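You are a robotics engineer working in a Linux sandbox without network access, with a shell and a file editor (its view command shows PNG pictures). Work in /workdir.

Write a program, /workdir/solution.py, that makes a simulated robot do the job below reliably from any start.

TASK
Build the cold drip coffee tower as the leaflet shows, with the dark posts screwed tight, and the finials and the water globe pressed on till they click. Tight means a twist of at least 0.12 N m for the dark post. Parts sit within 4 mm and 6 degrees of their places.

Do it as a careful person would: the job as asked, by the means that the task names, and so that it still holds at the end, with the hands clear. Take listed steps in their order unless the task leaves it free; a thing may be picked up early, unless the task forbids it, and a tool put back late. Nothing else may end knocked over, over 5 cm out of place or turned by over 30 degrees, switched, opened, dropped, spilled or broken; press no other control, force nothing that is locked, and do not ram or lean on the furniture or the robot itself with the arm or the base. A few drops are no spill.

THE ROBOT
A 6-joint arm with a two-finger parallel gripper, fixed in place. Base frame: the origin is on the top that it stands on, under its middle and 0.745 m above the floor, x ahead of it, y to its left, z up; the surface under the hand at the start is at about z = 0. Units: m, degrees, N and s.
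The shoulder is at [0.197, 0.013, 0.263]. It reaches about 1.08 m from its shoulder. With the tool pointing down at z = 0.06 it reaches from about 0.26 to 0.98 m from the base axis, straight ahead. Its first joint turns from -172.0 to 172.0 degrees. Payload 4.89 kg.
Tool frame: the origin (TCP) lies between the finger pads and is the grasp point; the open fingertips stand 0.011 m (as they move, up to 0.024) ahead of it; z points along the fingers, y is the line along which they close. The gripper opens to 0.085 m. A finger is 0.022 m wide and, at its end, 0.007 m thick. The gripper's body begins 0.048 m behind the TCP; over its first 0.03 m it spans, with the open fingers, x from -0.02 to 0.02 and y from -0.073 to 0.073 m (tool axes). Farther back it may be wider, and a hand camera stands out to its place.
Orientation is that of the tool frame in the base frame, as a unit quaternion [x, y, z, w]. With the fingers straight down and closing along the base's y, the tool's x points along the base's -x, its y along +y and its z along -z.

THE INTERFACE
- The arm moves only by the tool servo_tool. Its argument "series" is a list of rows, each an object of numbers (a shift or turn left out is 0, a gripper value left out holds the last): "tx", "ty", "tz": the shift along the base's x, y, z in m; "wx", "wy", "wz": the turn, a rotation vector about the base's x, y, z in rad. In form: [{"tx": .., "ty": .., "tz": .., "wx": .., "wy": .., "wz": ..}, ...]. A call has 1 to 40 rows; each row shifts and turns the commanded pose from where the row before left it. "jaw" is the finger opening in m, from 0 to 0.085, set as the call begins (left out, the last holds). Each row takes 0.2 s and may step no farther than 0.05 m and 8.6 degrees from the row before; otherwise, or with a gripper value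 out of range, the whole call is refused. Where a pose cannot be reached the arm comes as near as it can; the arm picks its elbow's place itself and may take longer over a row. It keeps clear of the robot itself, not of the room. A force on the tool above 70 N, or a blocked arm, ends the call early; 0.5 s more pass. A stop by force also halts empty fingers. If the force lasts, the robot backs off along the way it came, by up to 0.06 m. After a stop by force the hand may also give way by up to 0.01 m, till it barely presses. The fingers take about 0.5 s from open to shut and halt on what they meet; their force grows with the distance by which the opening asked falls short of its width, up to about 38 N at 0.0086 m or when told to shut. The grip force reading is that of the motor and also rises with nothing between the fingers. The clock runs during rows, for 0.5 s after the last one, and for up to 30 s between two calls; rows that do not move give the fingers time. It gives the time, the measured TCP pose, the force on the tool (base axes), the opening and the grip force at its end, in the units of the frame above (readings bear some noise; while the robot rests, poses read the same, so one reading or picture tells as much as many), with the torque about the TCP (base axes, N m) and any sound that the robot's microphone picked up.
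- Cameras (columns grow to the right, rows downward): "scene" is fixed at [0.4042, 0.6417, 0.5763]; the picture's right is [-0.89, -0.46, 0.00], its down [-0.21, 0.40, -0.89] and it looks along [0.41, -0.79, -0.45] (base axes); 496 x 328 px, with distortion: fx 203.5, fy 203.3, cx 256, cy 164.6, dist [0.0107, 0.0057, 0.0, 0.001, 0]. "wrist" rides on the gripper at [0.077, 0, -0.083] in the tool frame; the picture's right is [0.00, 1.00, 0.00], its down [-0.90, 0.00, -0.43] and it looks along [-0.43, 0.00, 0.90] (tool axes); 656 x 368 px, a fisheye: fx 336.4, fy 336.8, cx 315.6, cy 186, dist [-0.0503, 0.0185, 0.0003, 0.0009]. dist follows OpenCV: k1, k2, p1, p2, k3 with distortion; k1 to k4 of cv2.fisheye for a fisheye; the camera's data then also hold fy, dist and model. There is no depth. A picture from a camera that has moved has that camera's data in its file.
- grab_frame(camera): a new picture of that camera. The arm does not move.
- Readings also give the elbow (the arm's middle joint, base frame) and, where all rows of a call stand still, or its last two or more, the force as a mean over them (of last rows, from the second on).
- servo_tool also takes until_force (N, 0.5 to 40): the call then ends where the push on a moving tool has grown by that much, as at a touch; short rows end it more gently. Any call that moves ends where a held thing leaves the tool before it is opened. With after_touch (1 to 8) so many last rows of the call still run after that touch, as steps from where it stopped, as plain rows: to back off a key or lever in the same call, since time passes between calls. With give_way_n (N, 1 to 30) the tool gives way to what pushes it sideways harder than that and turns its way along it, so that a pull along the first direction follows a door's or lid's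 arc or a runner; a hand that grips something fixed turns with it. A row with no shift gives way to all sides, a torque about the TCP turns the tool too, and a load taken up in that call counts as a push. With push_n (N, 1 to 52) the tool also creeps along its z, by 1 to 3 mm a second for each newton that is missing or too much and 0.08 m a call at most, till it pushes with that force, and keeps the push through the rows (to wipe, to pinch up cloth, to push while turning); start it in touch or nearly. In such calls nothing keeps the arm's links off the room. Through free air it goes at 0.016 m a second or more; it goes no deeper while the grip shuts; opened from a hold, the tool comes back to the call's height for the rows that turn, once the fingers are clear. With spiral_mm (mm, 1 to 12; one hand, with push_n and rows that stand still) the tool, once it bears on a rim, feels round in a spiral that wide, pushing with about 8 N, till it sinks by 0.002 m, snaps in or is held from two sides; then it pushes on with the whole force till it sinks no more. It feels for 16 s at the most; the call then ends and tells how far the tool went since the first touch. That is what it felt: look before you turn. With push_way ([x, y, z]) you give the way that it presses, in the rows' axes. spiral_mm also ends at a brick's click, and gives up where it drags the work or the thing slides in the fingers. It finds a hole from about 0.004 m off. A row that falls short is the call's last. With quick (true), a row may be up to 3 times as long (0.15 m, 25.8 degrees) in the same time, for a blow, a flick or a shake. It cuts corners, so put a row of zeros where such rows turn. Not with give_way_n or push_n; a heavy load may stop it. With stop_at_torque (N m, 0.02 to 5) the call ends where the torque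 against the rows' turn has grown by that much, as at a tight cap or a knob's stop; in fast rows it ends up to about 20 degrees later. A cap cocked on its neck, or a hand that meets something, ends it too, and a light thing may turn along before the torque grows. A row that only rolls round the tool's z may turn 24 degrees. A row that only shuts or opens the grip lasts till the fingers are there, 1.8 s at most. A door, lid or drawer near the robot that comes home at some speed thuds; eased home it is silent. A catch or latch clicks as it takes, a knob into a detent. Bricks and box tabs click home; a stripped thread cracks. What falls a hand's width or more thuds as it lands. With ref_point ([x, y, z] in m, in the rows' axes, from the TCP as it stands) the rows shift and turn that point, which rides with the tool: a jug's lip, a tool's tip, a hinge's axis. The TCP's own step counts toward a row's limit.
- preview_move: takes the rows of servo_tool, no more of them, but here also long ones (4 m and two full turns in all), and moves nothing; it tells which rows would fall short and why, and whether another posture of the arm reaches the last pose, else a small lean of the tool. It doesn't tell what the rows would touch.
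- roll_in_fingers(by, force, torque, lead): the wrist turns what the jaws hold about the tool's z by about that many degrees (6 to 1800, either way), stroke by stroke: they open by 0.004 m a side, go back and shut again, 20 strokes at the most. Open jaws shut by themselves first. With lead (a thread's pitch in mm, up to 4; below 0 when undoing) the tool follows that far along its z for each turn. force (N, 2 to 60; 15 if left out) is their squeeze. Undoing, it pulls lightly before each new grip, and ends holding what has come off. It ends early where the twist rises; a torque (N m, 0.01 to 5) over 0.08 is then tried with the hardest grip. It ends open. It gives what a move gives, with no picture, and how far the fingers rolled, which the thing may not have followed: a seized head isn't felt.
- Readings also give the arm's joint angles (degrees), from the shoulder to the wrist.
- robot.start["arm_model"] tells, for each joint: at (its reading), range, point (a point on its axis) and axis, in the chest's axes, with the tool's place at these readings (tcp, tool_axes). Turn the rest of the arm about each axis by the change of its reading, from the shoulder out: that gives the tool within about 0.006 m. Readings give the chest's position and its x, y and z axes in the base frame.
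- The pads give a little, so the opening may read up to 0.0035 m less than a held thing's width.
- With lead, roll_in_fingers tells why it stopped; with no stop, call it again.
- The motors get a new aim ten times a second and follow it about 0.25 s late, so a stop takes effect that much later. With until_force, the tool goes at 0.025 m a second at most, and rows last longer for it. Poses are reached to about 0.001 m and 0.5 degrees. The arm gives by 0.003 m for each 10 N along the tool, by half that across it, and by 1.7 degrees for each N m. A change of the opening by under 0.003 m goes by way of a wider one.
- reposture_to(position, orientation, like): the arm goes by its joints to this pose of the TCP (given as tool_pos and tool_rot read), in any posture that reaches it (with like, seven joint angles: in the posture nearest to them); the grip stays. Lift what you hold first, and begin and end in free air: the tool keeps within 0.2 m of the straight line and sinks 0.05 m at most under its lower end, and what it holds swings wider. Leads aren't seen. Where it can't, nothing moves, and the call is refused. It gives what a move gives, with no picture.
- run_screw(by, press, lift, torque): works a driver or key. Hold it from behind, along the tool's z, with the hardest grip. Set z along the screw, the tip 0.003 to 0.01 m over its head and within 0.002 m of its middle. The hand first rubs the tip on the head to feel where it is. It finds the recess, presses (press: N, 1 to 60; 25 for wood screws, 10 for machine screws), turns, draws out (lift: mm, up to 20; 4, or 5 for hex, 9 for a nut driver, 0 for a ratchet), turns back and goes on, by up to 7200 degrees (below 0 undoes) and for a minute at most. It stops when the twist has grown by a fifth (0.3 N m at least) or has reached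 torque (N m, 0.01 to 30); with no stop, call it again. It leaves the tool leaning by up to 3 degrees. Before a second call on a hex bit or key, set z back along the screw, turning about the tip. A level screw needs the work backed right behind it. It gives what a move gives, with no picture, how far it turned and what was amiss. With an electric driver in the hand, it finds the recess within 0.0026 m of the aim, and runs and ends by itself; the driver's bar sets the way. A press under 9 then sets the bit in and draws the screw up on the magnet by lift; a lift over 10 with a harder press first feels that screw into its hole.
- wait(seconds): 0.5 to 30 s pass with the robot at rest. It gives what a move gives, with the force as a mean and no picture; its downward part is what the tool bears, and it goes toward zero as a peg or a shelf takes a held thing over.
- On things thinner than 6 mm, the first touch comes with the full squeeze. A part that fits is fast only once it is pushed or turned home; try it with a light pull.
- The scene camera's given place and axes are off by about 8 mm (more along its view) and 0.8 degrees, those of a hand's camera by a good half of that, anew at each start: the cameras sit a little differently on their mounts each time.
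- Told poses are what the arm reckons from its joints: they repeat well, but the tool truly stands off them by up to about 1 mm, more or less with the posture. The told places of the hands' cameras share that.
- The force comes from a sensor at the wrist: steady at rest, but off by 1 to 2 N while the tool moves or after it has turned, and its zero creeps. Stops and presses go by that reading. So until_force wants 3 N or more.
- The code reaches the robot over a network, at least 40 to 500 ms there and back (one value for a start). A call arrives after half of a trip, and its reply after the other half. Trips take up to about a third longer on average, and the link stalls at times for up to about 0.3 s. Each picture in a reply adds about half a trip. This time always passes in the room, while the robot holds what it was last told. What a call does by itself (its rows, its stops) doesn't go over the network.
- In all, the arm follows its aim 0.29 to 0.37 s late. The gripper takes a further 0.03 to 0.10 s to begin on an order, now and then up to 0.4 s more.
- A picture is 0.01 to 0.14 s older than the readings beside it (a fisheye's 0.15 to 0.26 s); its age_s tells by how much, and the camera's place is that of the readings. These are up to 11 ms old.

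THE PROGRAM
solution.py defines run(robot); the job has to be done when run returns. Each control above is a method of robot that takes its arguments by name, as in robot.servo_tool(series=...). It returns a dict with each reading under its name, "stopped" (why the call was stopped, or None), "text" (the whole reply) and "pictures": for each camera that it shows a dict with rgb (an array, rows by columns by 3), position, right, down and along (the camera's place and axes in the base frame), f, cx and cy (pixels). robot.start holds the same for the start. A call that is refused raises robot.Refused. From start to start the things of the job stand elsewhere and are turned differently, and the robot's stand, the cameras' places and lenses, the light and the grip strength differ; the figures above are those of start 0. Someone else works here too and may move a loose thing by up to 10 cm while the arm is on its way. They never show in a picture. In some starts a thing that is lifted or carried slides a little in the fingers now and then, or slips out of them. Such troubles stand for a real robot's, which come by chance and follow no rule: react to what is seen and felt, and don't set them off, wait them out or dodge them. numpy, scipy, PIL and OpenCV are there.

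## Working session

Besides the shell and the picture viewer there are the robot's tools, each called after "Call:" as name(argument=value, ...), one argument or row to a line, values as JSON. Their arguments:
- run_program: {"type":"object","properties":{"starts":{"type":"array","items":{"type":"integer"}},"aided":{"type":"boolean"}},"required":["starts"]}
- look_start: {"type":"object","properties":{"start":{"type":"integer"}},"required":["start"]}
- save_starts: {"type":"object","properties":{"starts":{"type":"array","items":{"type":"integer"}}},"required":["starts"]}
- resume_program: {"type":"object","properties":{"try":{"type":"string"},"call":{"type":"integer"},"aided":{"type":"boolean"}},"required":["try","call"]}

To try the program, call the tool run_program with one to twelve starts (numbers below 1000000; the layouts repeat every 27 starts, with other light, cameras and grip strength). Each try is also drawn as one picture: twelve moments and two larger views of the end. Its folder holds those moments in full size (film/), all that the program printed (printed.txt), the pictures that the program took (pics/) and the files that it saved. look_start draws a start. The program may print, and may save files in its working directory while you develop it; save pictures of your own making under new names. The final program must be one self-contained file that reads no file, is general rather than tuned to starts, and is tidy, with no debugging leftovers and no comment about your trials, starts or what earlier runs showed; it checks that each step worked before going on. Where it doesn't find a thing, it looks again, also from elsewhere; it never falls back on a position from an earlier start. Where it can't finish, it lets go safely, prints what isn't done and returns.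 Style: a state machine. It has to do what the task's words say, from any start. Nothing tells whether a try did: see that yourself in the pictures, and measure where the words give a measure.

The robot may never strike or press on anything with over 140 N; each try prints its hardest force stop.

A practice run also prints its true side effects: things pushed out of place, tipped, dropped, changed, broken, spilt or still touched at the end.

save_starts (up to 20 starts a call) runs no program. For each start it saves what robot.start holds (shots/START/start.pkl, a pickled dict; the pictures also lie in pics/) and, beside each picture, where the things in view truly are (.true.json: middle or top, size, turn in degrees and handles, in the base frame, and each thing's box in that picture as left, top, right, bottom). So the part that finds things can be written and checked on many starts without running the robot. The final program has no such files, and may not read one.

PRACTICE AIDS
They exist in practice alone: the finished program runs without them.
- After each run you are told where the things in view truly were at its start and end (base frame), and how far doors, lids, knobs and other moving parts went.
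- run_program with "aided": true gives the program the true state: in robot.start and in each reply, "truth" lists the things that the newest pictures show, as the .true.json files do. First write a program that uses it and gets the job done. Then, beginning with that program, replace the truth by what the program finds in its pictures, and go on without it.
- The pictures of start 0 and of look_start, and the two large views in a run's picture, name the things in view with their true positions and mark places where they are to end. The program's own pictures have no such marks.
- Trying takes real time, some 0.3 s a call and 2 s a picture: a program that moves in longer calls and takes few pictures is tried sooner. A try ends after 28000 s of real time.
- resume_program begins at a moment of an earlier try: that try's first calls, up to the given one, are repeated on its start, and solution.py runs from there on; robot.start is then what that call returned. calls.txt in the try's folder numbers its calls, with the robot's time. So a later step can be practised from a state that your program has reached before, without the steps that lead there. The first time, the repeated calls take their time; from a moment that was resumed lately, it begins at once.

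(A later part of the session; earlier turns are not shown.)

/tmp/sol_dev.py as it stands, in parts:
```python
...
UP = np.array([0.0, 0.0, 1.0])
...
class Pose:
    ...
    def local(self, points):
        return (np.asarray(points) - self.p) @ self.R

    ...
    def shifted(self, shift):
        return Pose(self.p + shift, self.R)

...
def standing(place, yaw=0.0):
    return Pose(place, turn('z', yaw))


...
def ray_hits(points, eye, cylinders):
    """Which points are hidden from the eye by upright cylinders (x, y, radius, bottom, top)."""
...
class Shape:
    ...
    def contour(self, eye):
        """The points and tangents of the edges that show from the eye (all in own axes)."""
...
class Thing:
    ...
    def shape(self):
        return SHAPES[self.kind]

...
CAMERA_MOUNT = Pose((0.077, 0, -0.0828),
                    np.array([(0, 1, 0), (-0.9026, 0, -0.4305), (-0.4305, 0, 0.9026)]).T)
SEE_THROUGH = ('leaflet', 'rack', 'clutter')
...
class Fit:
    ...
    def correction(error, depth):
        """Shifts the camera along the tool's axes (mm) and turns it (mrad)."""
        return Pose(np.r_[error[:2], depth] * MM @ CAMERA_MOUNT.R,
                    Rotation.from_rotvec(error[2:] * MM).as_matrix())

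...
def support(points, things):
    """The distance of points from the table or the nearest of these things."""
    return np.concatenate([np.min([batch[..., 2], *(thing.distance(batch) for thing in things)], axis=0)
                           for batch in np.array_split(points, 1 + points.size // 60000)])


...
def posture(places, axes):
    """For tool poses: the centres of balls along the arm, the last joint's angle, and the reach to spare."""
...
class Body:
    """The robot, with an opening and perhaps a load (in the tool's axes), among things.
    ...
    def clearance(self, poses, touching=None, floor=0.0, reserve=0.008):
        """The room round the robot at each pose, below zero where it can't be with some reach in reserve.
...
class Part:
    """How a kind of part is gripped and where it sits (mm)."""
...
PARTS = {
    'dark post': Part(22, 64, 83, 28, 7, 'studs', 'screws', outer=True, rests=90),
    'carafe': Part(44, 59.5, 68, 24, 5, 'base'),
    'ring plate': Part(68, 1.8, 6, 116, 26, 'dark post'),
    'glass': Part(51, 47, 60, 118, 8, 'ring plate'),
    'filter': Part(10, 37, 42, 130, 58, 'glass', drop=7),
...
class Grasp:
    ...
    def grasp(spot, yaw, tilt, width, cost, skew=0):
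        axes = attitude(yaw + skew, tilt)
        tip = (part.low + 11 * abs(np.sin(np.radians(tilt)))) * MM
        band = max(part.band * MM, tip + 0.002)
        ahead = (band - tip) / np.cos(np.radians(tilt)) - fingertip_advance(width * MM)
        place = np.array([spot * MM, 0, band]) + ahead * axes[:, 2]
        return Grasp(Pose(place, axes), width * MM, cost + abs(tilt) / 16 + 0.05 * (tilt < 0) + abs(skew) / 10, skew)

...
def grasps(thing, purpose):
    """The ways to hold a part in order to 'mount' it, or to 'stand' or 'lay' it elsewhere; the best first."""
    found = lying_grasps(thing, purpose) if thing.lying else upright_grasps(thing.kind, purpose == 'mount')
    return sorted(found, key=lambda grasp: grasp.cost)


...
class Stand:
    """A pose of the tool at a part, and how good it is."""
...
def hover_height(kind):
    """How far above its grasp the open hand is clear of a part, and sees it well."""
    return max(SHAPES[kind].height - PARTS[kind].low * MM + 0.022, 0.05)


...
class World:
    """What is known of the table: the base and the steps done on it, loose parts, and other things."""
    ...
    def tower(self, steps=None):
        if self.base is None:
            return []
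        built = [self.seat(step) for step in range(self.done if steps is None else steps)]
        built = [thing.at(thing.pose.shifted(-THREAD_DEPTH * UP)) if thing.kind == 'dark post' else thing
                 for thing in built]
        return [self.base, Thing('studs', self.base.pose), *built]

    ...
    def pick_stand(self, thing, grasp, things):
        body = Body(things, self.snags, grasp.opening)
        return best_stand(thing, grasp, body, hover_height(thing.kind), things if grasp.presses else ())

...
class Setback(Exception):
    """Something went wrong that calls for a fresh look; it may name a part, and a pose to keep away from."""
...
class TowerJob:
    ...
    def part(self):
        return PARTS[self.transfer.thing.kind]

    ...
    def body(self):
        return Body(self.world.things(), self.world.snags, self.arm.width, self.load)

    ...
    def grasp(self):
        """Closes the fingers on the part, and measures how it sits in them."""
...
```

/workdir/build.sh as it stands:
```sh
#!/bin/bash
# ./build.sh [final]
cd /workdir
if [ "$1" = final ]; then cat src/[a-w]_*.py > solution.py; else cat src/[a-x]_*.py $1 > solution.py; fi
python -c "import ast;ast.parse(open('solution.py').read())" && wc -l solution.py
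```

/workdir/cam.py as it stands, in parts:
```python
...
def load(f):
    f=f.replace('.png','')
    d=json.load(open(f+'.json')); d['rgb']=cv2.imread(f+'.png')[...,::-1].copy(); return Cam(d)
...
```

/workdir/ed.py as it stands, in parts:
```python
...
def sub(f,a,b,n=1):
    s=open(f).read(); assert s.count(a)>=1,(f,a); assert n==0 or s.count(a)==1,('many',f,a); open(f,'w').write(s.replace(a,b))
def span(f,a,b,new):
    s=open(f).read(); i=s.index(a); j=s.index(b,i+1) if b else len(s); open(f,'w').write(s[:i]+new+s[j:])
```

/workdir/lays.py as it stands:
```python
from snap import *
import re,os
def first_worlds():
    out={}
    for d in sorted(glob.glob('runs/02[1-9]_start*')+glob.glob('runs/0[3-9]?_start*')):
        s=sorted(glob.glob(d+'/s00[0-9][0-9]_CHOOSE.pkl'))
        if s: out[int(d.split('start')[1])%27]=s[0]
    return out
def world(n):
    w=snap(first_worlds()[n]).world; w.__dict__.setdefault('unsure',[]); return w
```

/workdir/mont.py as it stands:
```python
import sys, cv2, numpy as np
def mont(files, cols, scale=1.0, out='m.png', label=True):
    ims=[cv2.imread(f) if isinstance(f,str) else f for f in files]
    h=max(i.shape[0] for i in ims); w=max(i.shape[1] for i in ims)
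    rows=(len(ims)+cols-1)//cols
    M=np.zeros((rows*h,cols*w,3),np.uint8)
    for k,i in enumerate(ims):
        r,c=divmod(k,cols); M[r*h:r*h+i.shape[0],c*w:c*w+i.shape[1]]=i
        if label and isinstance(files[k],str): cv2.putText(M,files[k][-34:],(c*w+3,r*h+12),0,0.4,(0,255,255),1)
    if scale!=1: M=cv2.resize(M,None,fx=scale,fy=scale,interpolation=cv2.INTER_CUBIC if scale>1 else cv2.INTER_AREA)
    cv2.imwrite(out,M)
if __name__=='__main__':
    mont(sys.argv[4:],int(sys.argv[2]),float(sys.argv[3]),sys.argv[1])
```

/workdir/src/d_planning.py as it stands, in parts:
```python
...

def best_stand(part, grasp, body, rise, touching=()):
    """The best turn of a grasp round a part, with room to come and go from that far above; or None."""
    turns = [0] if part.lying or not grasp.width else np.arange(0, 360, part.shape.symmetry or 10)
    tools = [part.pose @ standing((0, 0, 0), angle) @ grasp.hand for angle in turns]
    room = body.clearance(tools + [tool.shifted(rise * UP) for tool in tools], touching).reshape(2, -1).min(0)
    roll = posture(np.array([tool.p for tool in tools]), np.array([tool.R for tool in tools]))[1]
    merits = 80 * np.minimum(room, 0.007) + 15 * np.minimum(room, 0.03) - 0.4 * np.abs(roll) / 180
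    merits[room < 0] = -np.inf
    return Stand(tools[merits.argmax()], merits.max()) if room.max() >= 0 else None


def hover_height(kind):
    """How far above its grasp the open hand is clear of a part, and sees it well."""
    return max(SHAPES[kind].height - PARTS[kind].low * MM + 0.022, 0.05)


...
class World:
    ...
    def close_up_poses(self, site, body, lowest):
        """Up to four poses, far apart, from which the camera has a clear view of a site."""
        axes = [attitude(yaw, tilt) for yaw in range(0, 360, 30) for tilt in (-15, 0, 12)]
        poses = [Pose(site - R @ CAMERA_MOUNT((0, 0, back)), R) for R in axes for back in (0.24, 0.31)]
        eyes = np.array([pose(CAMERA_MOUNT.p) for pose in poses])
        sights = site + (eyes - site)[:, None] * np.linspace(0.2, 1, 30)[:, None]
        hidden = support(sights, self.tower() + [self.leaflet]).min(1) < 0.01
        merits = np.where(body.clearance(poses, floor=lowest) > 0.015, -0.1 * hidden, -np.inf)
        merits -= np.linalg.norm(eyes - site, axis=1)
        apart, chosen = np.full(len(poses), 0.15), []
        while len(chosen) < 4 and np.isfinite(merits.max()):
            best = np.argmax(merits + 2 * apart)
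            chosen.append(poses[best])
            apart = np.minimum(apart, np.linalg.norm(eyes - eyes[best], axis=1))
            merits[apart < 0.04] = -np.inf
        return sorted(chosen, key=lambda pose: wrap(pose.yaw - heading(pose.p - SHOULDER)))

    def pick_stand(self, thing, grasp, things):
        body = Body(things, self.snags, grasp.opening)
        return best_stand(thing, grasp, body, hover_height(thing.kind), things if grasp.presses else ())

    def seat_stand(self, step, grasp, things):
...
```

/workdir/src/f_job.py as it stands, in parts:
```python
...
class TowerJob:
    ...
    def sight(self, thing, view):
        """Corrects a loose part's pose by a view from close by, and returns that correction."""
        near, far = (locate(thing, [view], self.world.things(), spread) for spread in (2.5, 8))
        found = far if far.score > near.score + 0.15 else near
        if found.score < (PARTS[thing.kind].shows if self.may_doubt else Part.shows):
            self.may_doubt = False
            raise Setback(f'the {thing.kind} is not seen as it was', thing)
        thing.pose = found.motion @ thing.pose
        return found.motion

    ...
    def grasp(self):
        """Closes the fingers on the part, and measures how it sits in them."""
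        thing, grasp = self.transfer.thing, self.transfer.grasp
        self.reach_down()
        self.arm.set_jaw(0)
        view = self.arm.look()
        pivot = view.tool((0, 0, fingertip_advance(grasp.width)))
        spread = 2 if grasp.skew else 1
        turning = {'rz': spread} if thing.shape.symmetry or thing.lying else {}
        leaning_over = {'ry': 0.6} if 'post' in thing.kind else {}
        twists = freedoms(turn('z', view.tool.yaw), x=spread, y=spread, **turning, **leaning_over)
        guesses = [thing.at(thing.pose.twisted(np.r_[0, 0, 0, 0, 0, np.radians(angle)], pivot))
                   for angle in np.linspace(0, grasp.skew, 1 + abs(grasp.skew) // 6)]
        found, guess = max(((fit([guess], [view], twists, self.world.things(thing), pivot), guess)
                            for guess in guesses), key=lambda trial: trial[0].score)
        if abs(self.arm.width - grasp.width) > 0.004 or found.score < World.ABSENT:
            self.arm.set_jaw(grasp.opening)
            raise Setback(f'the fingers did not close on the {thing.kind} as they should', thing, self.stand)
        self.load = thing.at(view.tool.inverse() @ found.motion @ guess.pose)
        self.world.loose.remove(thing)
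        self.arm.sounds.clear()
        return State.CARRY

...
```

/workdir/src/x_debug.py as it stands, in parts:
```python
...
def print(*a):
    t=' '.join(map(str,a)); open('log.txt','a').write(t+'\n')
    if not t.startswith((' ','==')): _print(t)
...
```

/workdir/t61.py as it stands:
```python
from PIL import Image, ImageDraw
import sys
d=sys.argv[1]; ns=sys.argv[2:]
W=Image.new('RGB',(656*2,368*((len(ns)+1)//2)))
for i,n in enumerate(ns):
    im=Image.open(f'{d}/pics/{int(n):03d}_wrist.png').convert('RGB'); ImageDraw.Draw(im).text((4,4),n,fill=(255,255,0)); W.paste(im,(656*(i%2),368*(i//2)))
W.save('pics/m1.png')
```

View /workdir/pics/m1.png

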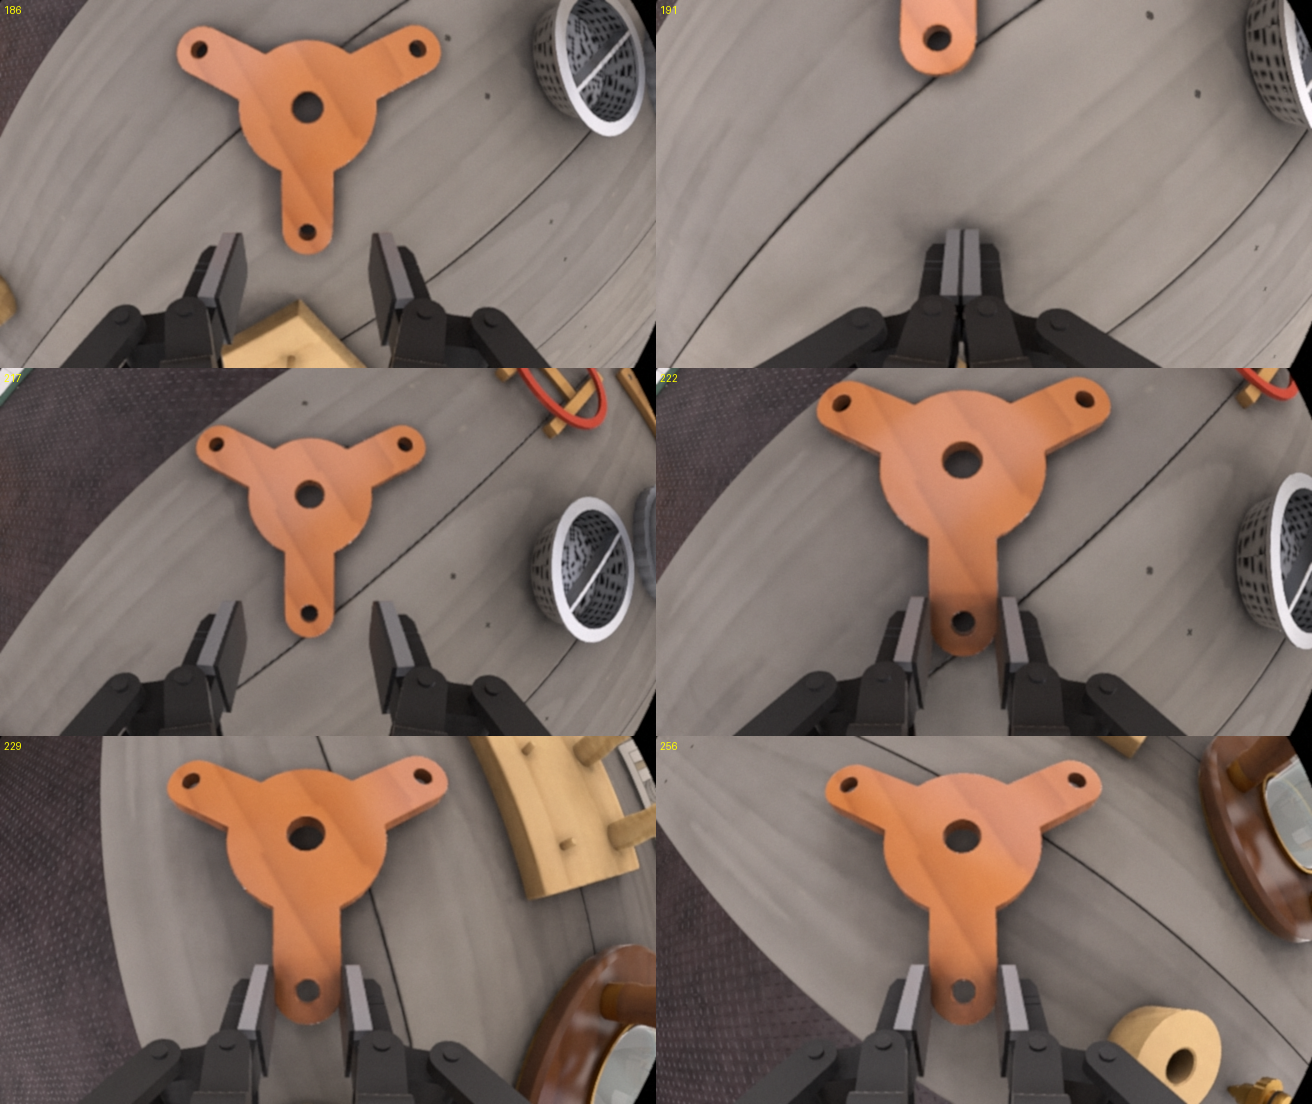

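```bash
cd /workdir; for n in $(ls runs/037_start162/pics | grep wrist.json | sed 's/_.*//' | sort -n | sed -n 36,62p); do python -c "
import json;d=json.load(open('runs/037_start162/pics/${n}_wrist.json'));print('$n',[round(x,2) for x in d['position']],end='; ')"; done; echo; grep grab runs/037_start162/calls.txt | sed -n 35,61p | cut -d' ' -f1,2 | tr '\n' ';'; cat runs/037_start162/printed.txt; ls runs/037_start162/film
```

```text
206 [0.41, 0.26, 0.2]; 211 [0.41, 0.26, 0.15]; 216 [0.57, -0.13, 0.3]; 226 [0.57, -0.13, 0.32]; 231 [0.53, 0.03, 0.19]; 236 [0.53, 0.03, 0.14]; 241 [0.57, -0.13, 0.35]; 253 [0.57, -0.13, 0.33]; 258 [0.46, 0.08, 0.16]; 263 [0.46, 0.08, 0.11]; 270 [0.42, 0.22, 0.46]; 274 [0.52, 0.12, 0.46]; 277 [0.63, 0.01, 0.46]; 280 [0.74, -0.1, 0.46]; 283 [0.84, -0.2, 0.46]; 288 [0.46, 0.09, 0.16]; 293 [0.46, 0.09, 0.11]; 298 [0.57, -0.13, 0.32]; 307 [0.57, -0.13, 0.34]; 311 [0.64, -0.34, 0.27]; 316 [0.64, -0.34, 0.2]; 322 [0.61, -0.03, 0.35]; 331 [0.61, -0.03, 0.38]; 335 [0.69, -0.38, 0.27]; 340 [0.69, -0.38, 0.2]; 345 [0.53, -0.26, 0.35]; 353 [0.53, -0.26, 0.38]; 
181 606.9;186 613.8;191 622.9;200 634.6;205 641.6;210 648.3;215 655.6;226 675.0;231 682.4;236 689.5;243 701.1;246 704.2;249 707.3;252 710.3;255 713.4;260 724.1;265 731.2;270 738.5;278 749.2;282 754.6;287 762.1;293 772.0;301 783.9;305 790.1;310 797.6;315 805.5;323 817.4;CARRY: the dish is not in the fingers
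The tower is built.
00_0s.png
01_18s.png
02_42s.png
03_73s.png
04_155s.png
05_296s.png
06_440s.png
07_567s.png
08_667s.png
09_780s.png
10_960s.png
11_1120s.png
```

```bash
cd /workdir; awk '{printf "%s:%s(%.1f) ", $1, substr($4,1,1), $2-p; p=$2}' runs/037_start162/calls.txt | cut -c1-2600; echo; grep -h "^   !" runs/03[456]_*/log.txt runs/029_*/log.txt runs/030_*/log.txt | grep -v -E "snap|roll_in_fingers None None|torque asked|left the tool" | cut -c1-200 | head
```

```text
1:s(1.2) 2:s(4.9) 3:w(1.1) 4:g(0.1) 5:s(1.9) 6:w(1.1) 7:g(0.1) 8:s(1.8) 9:w(1.1) 10:g(0.1) 11:s(1.9) 12:w(1.1) 13:g(0.1) 14:s(1.9) 15:w(1.0) 16:g(0.1) 17:s(4.7) 18:w(1.1) 19:g(0.1) 20:s(2.7) 21:w(1.0) 22:g(0.1) 23:s(2.7) 24:w(1.1) 25:g(0.1) 26:s(3.4) 27:w(1.1) 28:g(0.1) 29:s(2.9) 30:w(1.1) 31:g(0.1) 32:s(20.2) 33:s(3.0) 34:w(1.1) 35:g(0.1) 36:s(1.4) 37:s(3.6) 38:s(1.6) 39:w(1.1) 40:g(0.1) 41:s(2.2) 42:s(2.8) 43:s(1.6) 44:w(1.1) 45:g(0.1) 46:s(1.5) 47:s(1.2) 48:s(1.2) 49:s(2.1) 50:w(1.1) 51:r(65.9) 52:r(44.5) 53:s(1.6) 54:s(1.5) 55:w(1.1) 56:g(0.1) 57:s(2.8) 58:s(2.8) 59:w(1.1) 60:g(0.1) 61:s(1.4) 62:s(3.6) 63:s(1.6) 64:w(1.1) 65:g(0.1) 66:s(2.0) 67:s(2.9) 68:s(1.6) 69:w(1.1) 70:g(0.1) 71:s(1.5) 72:s(2.1) 73:w(1.1) 74:r(65.7) 75:r(47.1) 76:s(1.6) 77:s(1.6) 78:w(1.0) 79:g(0.1) 80:s(2.6) 81:s(3.2) 82:w(1.1) 83:g(0.1) 84:s(1.4) 85:s(3.5) 86:s(1.6) 87:w(1.1) 88:g(0.1) 89:s(2.2) 90:s(3.0) 91:s(1.8) 92:w(1.0) 93:g(0.1) 94:s(1.6) 95:s(2.3) 96:w(1.1) 97:r(64.4) 98:r(45.6) 99:s(1.6) 100:s(1.5) 101:w(1.1) 102:g(0.1) 103:s(2.7) 104:s(2.0) 105:s(1.8) 106:w(1.1) 107:g(0.1) 108:s(1.3) 109:s(2.6) 110:s(1.6) 111:w(1.1) 112:g(0.1) 113:s(2.4) 114:s(2.1) 115:s(1.8) 116:w(1.1) 117:g(0.1) 118:s(1.6) 119:s(1.2) 120:s(1.1) 121:s(2.1) 122:w(1.1) 123:s(1.6) 124:s(1.7) 125:s(1.4) 126:w(1.0) 127:g(0.1) 128:s(2.7) 129:s(2.2) 130:s(1.6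) 131:w(1.1) 132:g(0.1) 133:s(1.4) 134:s(2.5) 135:s(1.6) 136:w(1.1) 137:g(0.1) 138:s(2.4) 139:s(2.6) 140:s(1.4) 141:w(1.1) 142:g(0.1) 143:s(1.6) 144:s(1.2) 145:s(1.2) 146:s(4.2) 147:w(1.1) 148:s(1.6) 149:s(1.6) 150:s(1.4) 151:w(1.0) 152:g(0.1) 153:s(2.8) 154:s(3.0) 155:s(1.6) 156:w(1.0) 157:g(0.1) 158:s(1.4) 159:s(2.9) 160:s(1.7) 161:w(1.1) 162:g(0.1) 163:s(2.0) 164:s(2.9) 165:s(1.8) 166:w(1.1) 167:g(0.1) 168:s(1.3) 169:s(3.6) 170:w(1.1) 171:s(1.6) 172:s(1.5) 173:s(1.4) 174:w(1.1) 175:g(0.1) 176:s(2.1) 177:s(1.5) 178:s(4.0) 179:s(1.2) 180:w(1.1) 181:g(0.1) 182:s(1.3) 183:s(2.6) 184:s(1.8) 185:w(1.1) 186:g(0.1) 187:s(2.4) 188:s(4.1) 189:s(1.4) 190:w(1.1) 191:g(0.1) 192:s(1.6) 193:s(1.2) 194:s(2.2) 195:w(1.1) 196:s(1.5) 197:s(1.6) 198:s(1.4) 199:w(1.1) 200:g(0.0) 201:s(2.2) 202:s(2.0) 203:s(1.6) 204:w(1.1) 205:g(0.1) 206:s(1.3) 207:s(2.6) 208:s(1.6) 209:w(1.1) 210:g(0.1) 211:s(2.6) 212:s(2.4) 213:s(1.1) 214:w(1.1) 215:g(0.1) 216:s(1.6) 217:s(1.2) 218:s(1.2) 219:s(7.2) 220:w(1.1) 221:s(1.4) 222:s(1.6) 223:s(1.5) 224:s(1.4) 225:w(1.1) 226:g(0.1) 227:s(2.5) 228:s(2.4) 229:s(1.3) 230:w(1.1) 231:g(0.1) 232:s(1.4) 233:s(2.5) 234:s(2.0) 235:w(1.1) 236:g(0.1) 237:s(2.2) 238:w(1.1) 239:s(1.6) 240:s(2.0) 241:s(3.6) 242:w(1.1) 243:g(0.0) 244:s(2.0) 245:w(1.0) 246:g(

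   ! servo_tool thud None  [0.4, -0.2, -0.1] 0.0852
   ! servo_tool thud None  [0.5, -0.7, -0.6] 0.0
   ! servo_tool thud None  [0.0, 0.0, -0.8] 0.0851
```

```bash
cd /workdir; python t61.py runs/037_start162 258 263 288 293 && echo ok; awk '{printf "%s:%s(%.1f) ", $1, substr($4,1,1), $2-p; p=$2}' runs/037_start162/calls.txt | cut -c2600-
```

```text
ok
(0.1) 247:s(1.9) 248:w(1.1) 249:g(0.1) 250:s(1.9) 251:w(1.0) 252:g(0.1) 253:s(1.9) 254:w(1.1) 255:g(0.1) 256:s(4.6) 257:s(3.6) 258:s(1.3) 259:w(1.1) 260:g(0.1) 261:s(1.4) 262:s(2.5) 263:s(2.0) 264:w(1.1) 265:g(0.1) 266:s(2.0) 267:s(2.8) 268:s(1.4) 269:w(1.1) 270:g(0.0) 271:s(1.6) 272:s(2.3) 273:w(1.1) 274:s(1.6) 275:s(1.5) 276:s(1.4) 277:w(1.1) 278:g(0.1) 279:s(2.0) 280:s(2.3) 281:w(1.0) 282:g(0.1) 283:s(1.4) 284:s(3.4) 285:s(1.5) 286:w(1.1) 287:g(0.1) 288:s(2.5) 289:s(2.6) 290:s(2.0) 291:s(1.6) 292:w(1.1) 293:g(0.1) 294:s(1.6) 295:s(3.2) 296:w(1.1) 297:s(1.6) 298:s(1.6) 299:s(1.6) 300:w(1.1) 301:g(0.1) 302:s(2.0) 303:s(3.0) 304:w(1.1) 305:g(0.1) 306:s(1.3) 307:s(3.4) 308:s(1.6) 309:w(1.1) 310:g(0.1) 311:s(2.2) 312:s(3.4) 313:s(1.1) 314:w(1.1) 315:g(0.1) 316:s(1.6) 317:s(3.3) 318:w(1.1) 319:s(1.5) 320:s(1.6) 321:s(1.6) 322:w(1.1) 323:g(0.1) 324:s(2.0) 325:s(1.3) 326:s(3.4) 327:w(1.1) 328:g(0.1) 329:s(1.3) 330:s(3.4) 331:s(1.6) 332:w(1.1) 333:g(0.1) 334:s(2.2) 335:s(3.2) 336:s(1.1) 337:w(1.1) 338:g(0.1) 339:s(1.7) 340:s(3.0) 341:w(1.1) 342:s(1.6) 343:s(1.6) 344:s(1.6) 345:w(1.1) 346:g(0.0) 347:s(2.0) 348:s(2.3) 349:s(1.5) 350:w(1.1) 351:g(0.1) 352:s(1.3) 353:s(2.6) 354:s(1.6) 355:w(1.1) 356:g(0.1) 357:s(2.6) 358:s(2.6) 359:s(1.8) 360:s(1.1) 361:w(1.2) 362:g(0.1) 363:s(1.7) 364:s(1.2) 365:s(1.2) 366:s(3.5) 367:w(1.1) 368:s(1.5) 369:s(1.6) 370:s(1.5) 371:w(1.1) 372:g(0.1) 373:s(2.0) 374:s(1.8) 375:s(2.7) 376:s(1.4) 377:w(1.1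) 378:g(0.1) 379:s(1.3) 380:s(2.6) 381:s(1.6) 382:w(1.1) 383:g(0.0) 384:s(2.4) 385:s(2.8) 386:s(1.2) 387:w(1.1) 388:g(0.1) 389:s(1.6) 390:s(2.7) 391:w(1.1) 392:s(2.0) 393:w(1.1) 394:s(1.6) 395:s(1.6) 396:s(1.4) 397:w(1.1) 398:g(0.1) 399:s(2.0) 400:s(1.3) 401:s(2.5) 402:s(1.4) 403:w(1.1) 404:g(0.1) 405:s(1.3) 406:s(2.6) 407:s(1.5) 408:w(1.1) 409:g(0.1) 410:s(2.5) 411:s(3.0) 412:s(2.0) 413:s(1.2) 414:w(1.1) 415:g(0.0) 416:s(1.7) 417:s(2.5) 418:w(1.1) 419:s(2.0) 420:w(1.1) 421:s(1.6) 422:s(1.5) 423:s(1.4) 424:w(1.1) 425:g(0.1) 426:s(2.0) 427:s(2.1) 428:s(2.3) 429:s(1.4) 430:w(1.1) 431:g(0.1) 432:s(1.3) 433:s(2.5) 434:s(1.6) 435:w(1.1) 436:g(0.1) 437:s(2.2) 438:s(3.2) 439:s(1.1) 440:w(1.1) 441:g(0.1) 442:s(1.7) 443:s(2.6) 444:w(1.1) 445:s(2.2) 446:w(1.1) 447:s(1.6) 448:s(1.6) 449:s(1.4) 450:w(1.1) 451:g(0.0) 452:s(1.9) 453:s(3.0) 454:s(1.3) 455:w(1.1) 456:g(0.1) 457:s(1.3) 458:s(2.6) 459:s(1.5) 460:w(1.1) 461:g(0.1) 462:s(2.5) 463:s(3.1) 464:s(2.4) 465:s(1.2) 466:w(1.1) 467:g(0.1) 468:s(1.7) 469:s(1.1) 470:s(4.4) 471:w(1.1) 472:s(1.6) 473:s(1.6) 474:s(1.4) 475:w(1.0) 476:g(0.1) 477:s(2.0) 478:s(2.1) 479:s(2.3) 480:w(1.1) 481:g(0.2) 482:s(1.3) 483:s(2.6) 484:s(1.8) 485:w(1.2) 486:g(0.1) 487:s(2.6) 488:s(2.8) 489:s(1.9) 490:s(1.2) 491:w(1.1) 492:g(0.1) 493:s(1.7) 494:s(1.1) 495:s(2.9) 496:w(1.1) 497:s(2.0) 498:w(1.1) 499:s(1.5) 500:s(1.6) 501:s(1.4) 502:w(1.1) 503:g(0.1) 504:s(1.8) 505:s(1.3) 506:s(3.0) 507:s(1.3) 508:w(1.1) 509:g(0.1) 510:s(1.3) 511:s(2.6) 512:s(1.6) 513:w(1.1) 514:g(0.1) 515:s(2.2) 516:s(3.6) 517:s(1.3) 518:s(1.2) 519:w(1.1) 520:g(0.1) 521:s(1.7) 522:s(2.2) 523:w(1.2) 524:s(1.6) 525:s(1.6) 526:s(1.4) 527:w(1.1) 528:g(0.0) 529:s(1.9) 
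```

View /workdir/pics/m1.png

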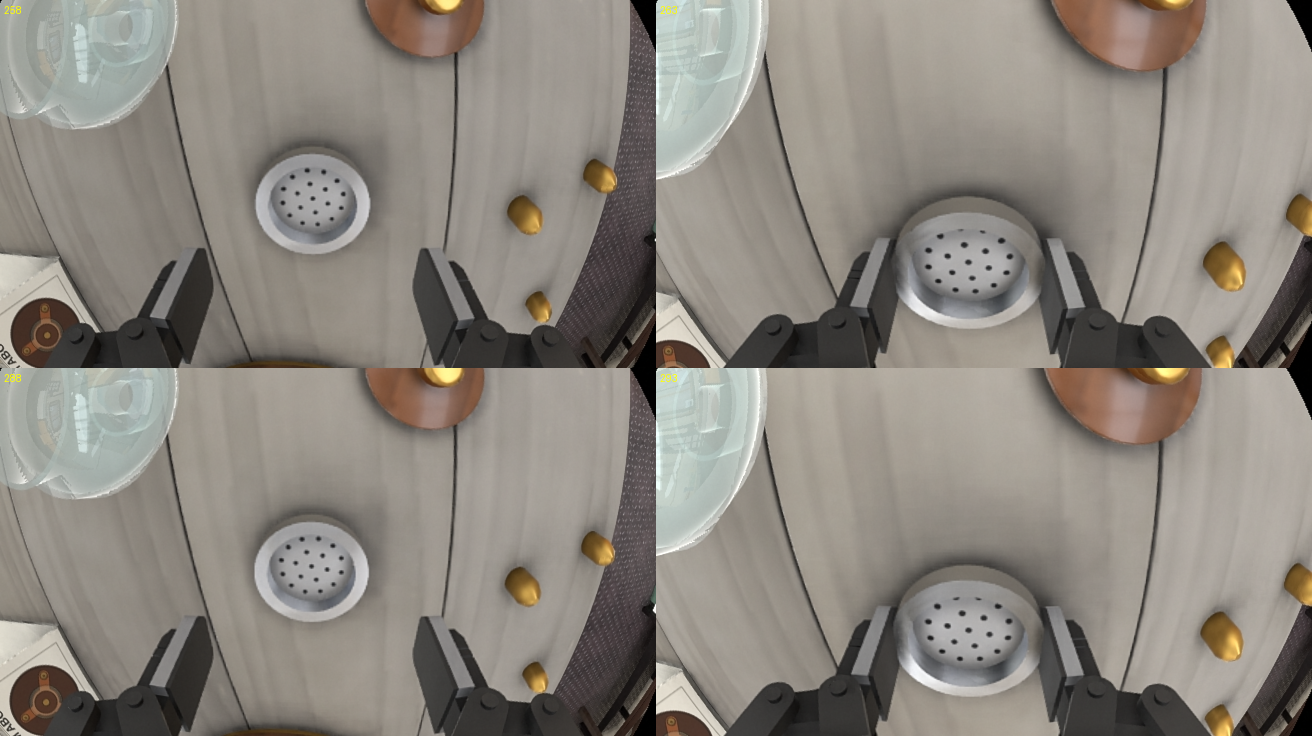

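```bash
cd /workdir; cat > p1.py <<'E'
from ed import *
span(D,"def best_stand(","def hover_height(",'''def hidden(site, tools, things):
    """For each pose of the tool, whether things stand between its camera and a site."""
    eyes = np.array([tool(CAMERA_MOUNT.p) for tool in tools])
    sights = site + (eyes - site)[:, None] * np.linspace(0.2, 1, 30)[:, None]
    return support(sights, things).min(1) < 0.01


def best_stand(part, grasp, body, rise, touching=(), screens=()):
    """The best turn of a grasp round a part, with room to come and go from that far above; or None.

    Where it can, it keeps the screens out of the camera's sight of the part.
    """
    turns = [0] if part.lying or not grasp.width else np.arange(0, 360, part.shape.symmetry or 10)
    tools = [part.pose @ standing((0, 0, 0), angle) @ grasp.hand for angle in turns]
    room = body.clearance(tools + [tool.shifted(rise * UP) for tool in tools], touching).reshape(2, -1).min(0)
    if room.max() < 0:
        return None
    roll = posture(np.array([tool.p for tool in tools]), np.array([tool.R for tool in tools]))[1]
    merits = 80 * np.minimum(room, 0.007) + 15 * np.minimum(room, 0.03) - 0.4 * np.abs(roll) / 180
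    if screens:
        merits -= 0.6 * hidden(part.middle, tools, screens)
    merits[room < 0] = -np.inf
    return Stand(tools[merits.argmax()], merits.max())


''')
sub(D,'''        sights = site + (eyes - site)[:, None] * np.linspace(0.2, 1, 30)[:, None]
        hidden = support(sights, self.tower() + [self.leaflet]).min(1) < 0.01
        merits = np.where(body.clearance(poses, floor=lowest) > 0.015, -0.1 * hidden, -np.inf)
        merits -= np.linalg.norm(eyes - site, axis=1)
''','''        merits = -np.linalg.norm(eyes - site, axis=1) - 0.1 * hidden(site, poses, self.tower() + [self.leaflet])
        merits[body.clearance(poses, floor=lowest) <= 0.015] = -np.inf
''')
sub(D,'''        return best_stand(thing, grasp, body, hover_height(thing.kind), things if grasp.presses else ())
''','''        screens = [other for other in things if grasp.width and other.kind not in SEE_THROUGH
                   and np.linalg.norm(other.middle - thing.middle) < other.extent + 0.1]
        return best_stand(thing, grasp, body, hover_height(thing.kind), things if grasp.presses else (), screens)
''')
sub(F,'''        """Corrects a loose part's pose by a view from close by, and returns that correction."""''',
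'''        """Corrects a loose part's pose by a view from close by, unless it is hidden; returns that correction."""''')
sub(F,'''        if found.score < (PARTS[thing.kind].shows if self.may_doubt else Part.shows):
            self.may_doubt = False
            raise Setback(f'the {thing.kind} is not seen as it was', thing)
''','''        if found.points and found.score < (PARTS[thing.kind].shows if self.may_doubt else Part.shows):
            self.may_doubt = False
            raise Setback(f'the {thing.kind} is not seen as it was', thing, view.tool)
''')
sub(F,"> 0.004 or found.score < World.ABSENT:","> 0.004 or found.points and found.score < World.ABSENT:")
E
cat ed.py; python p1.py && diff -r src keep/src_v9 | grep -v pycache; awk 'length>120{print FILENAME": "FNR}' src/[a-w]_*.py; cat t42.py
```

```text
A,B,C,D,E,F,X=['/workdir/src/%s.py'%n for n in 'a_geometry b_vision c_finding d_planning e_arm f_job x_debug'.split()]
def sub(f,a,b,n=1):
    s=open(f).read(); assert s.count(a)>=1,(f,a); assert n==0 or s.count(a)==1,('many',f,a); open(f,'w').write(s.replace(a,b))
def span(f,a,b,new):
    s=open(f).read(); i=s.index(a); j=s.index(b,i+1) if b else len(s); open(f,'w').write(s[:i]+new+s[j:])
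diff -r src/d_planning.py keep/src_v9/d_planning.py
318,329c318,319
< def hidden(site, tools, things):
<     """For each pose of the tool, whether things stand between its camera and a site."""
<     eyes = np.array([tool(CAMERA_MOUNT.p) for tool in tools])
<     sights = site + (eyes - site)[:, None] * np.linspace(0.2, 1, 30)[:, None]
<     return support(sights, things).min(1) < 0.01
< 
< 
< def best_stand(part, grasp, body, rise, touching=(), screens=()):
<     """The best turn of a grasp round a part, with room to come and go from that far above; or None.
< 
<     Where it can, it keeps the screens out of the camera's sight of the part.
<     """
---
> def best_stand(part, grasp, body, rise, touching=()):
>     """The best turn of a grasp round a part, with room to come and go from that far above; or None."""
333,334d322
<     if room.max() < 0:
<         return None
337,338d324
<     if screens:
<         merits -= 0.6 * hidden(part.middle, tools, screens)
340c326
<     return Stand(tools[merits.argmax()], merits.max())
---
>     return Stand(tools[merits.argmax()], merits.max()) if room.max() >= 0 else None
506,507c492,495
<         merits = -np.linalg.norm(eyes - site, axis=1) - 0.1 * hidden(site, poses, self.tower() + [self.leaflet])
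<         merits[body.clearance(poses, floor=lowest) <= 0.015] = -np.inf
---
>         sights = site + (eyes - site)[:, None] * np.linspace(0.2, 1, 30)[:, None]
>         hidden = support(sights, self.tower() + [self.leaflet]).min(1) < 0.01
>         merits = np.where(body.clearance(poses, floor=lowest) > 0.015, -0.1 * hidden, -np.inf)
>         merits -= np.linalg.norm(eyes - site, axis=1)
518,520c506
<         screens = [other for other in things if grasp.width and other.kind not in SEE_THROUGH
<                    and np.linalg.norm(other.middle - thing.middle) < other.extent + 0.1]
<         return best_stand(thing, grasp, body, hover_height(thing.kind), things if grasp.presses else (), screens)
---
>         return best_stand(thing, grasp, body, hover_height(thing.kind), things if grasp.presses else ())
diff -r src/f_job.py keep/src_v9/f_job.py
139c139
<         """Corrects a loose part's pose by a view from close by, unless it is hidden; returns that correction."""
---
>         """Corrects a loose part's pose by a view from close by, and returns that correction."""
142c142
<         if found.points and found.score < (PARTS[thing.kind].shows if self.may_doubt else Part.shows):
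---
>         if found.score < (PARTS[thing.kind].shows if self.may_doubt else Part.shows):
144c144
<             raise Setback(f'the {thing.kind} is not seen as it was', thing, view.tool)
---
>             raise Setback(f'the {thing.kind} is not seen as it was', thing)
300c300
<         if abs(self.arm.width - grasp.width) > 0.004 or found.points and found.score < World.ABSENT:
---
>         if abs(self.arm.width - grasp.width) > 0.004 or found.score < World.ABSENT:
from lays import *
from t31 import why
F=first_worlds()
for n in sorted(F)[int(sys.argv[1])::2]:
    w=world(n); o=[]; t0=time.time(); at=survey_poses(0)[2]
    for _ in range(40):
        if w.done==len(STEPS): break
        u=w.next_transfer()
        if not u: o.append('STUCK at %d'%w.done); break
        oth=w.things(u.thing); pk=w.pick_stand(u.thing,u.grasp,oth)
        if u.spot: o.append('%d:%s %s m%.2f'%(w.done,'DRAG' if u.strokes else 'shift',u.thing.kind,pk.merit)); u.thing.pose=u.spot
        else:
            pl=w.seat_stand(w.done,u.grasp,oth)
            if min(pk.merit,pl.merit)<.2: o.append('%d:%s low %.2f/%.2f'%(w.done,u.thing.kind,pk.merit,pl.merit))
            w.loose.remove(u.thing); w.done+=1
    print(n,'%.0fs'%(time.time()-t0),' | '.join(o),flush=True)
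```

```bash
cd /workdir; cat > t63.py <<'E'
from dev import *
w=World(); f=Thing('finial',standing((0.381,0.0765,0))); g=Thing('globe',standing((0.3225,0.068,0))); l=Thing('lid',standing((0.41,0.212,0)))
w.loose=[f,g,l]
for gr in grasps(f,'mount')[:3]:
    s=w.pick_stand(f,gr,[g,l]); eye=s.tool(CAMERA_MOUNT.p)
    pts=f.pose(f.shape.contour(f.pose.local(eye))[0])
    print('yaw %.0f merit %.2f hidden share %.2f'%(s.tool.yaw,s.merit,ray_hits(g.pose.local(pts),g.pose.local(eye),g.shape.hull).mean()))
    s=best_stand(f,gr,Body([g,l],[],gr.opening),0.05); print('   before: yaw %.0f merit %.2f'%(s.tool.yaw,s.merit))
E
python t63.py; (timeout 280 python t42.py 0 > o1.txt 2>&1 & timeout 280 python t42.py 1 > o2.txt 2>&1; wait); cat o1.txt o2.txt | cut -c1-200
```

```text
yaw -170 merit -0.24 hidden share 0.00
   before: yaw 10 merit 0.07
yaw -170 merit 0.27 hidden share 0.00
   before: yaw -170 merit 0.27
yaw 10 merit -0.01 hidden share 1.00
   before: yaw 10 merit 0.59
0 8s 5:shift valve plate m1.00
2 8s 0:shift valve plate m1.00 | 2:shift dark post m0.72
4 8s 5:shift valve plate m0.70
6 5s 0:shift valve plate m1.00
8 6s 0:shift valve plate m0.21
10 6s 0:shift valve plate m0.99 | 15:valve low 0.15/0.90
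12 6s 0:shift valve plate m0.99
14 9s 0:shift valve plate m0.90 | 2:shift dark post m0.73
16 7s 0:shift valve plate m0.92
18 6s 0:shift valve plate m0.35
20 6s 0:shift valve plate m0.77 | 0:shift globe m-0.04
22 6s 0:shift valve plate m0.84
24 10s 0:shift valve plate m0.80 | 2:shift dark post m0.69
26 8s 0:shift valve plate m0.92 | 2:shift dark post m0.68
1 6s 0:shift valve plate m0.99
3 12s 2:shift dark post m0.62 | 4:shift valve plate m0.90
5 9s 0:shift valve plate m0.68 | 2:shift dark post m0.59 | 15:valve low -0.04/0.80
7 7s 
9 6s 0:shift valve plate m0.65 | 15:valve low 0.05/0.73
11 7s 0:shift valve plate m0.24 | 2:shift dark post m0.75
13 5s 0:shift valve plate m0.62
15 8s 5:shift valve plate m0.83
17 9s 0:shift valve plate m0.74 | 0:shift finial m0.84
19 7s 0:shift valve plate m0.57 | 0:shift valve m1.01
21 5s 0:shift valve plate m1.00
23 6s 0:shift valve plate m0.72
25 5s 0:shift valve plate m0.65
```

```bash
cd /workdir; rm -rf src/__pycache__; cp -r src keep/src_v10; ./build.sh
```

```text
2271 solution.py
```

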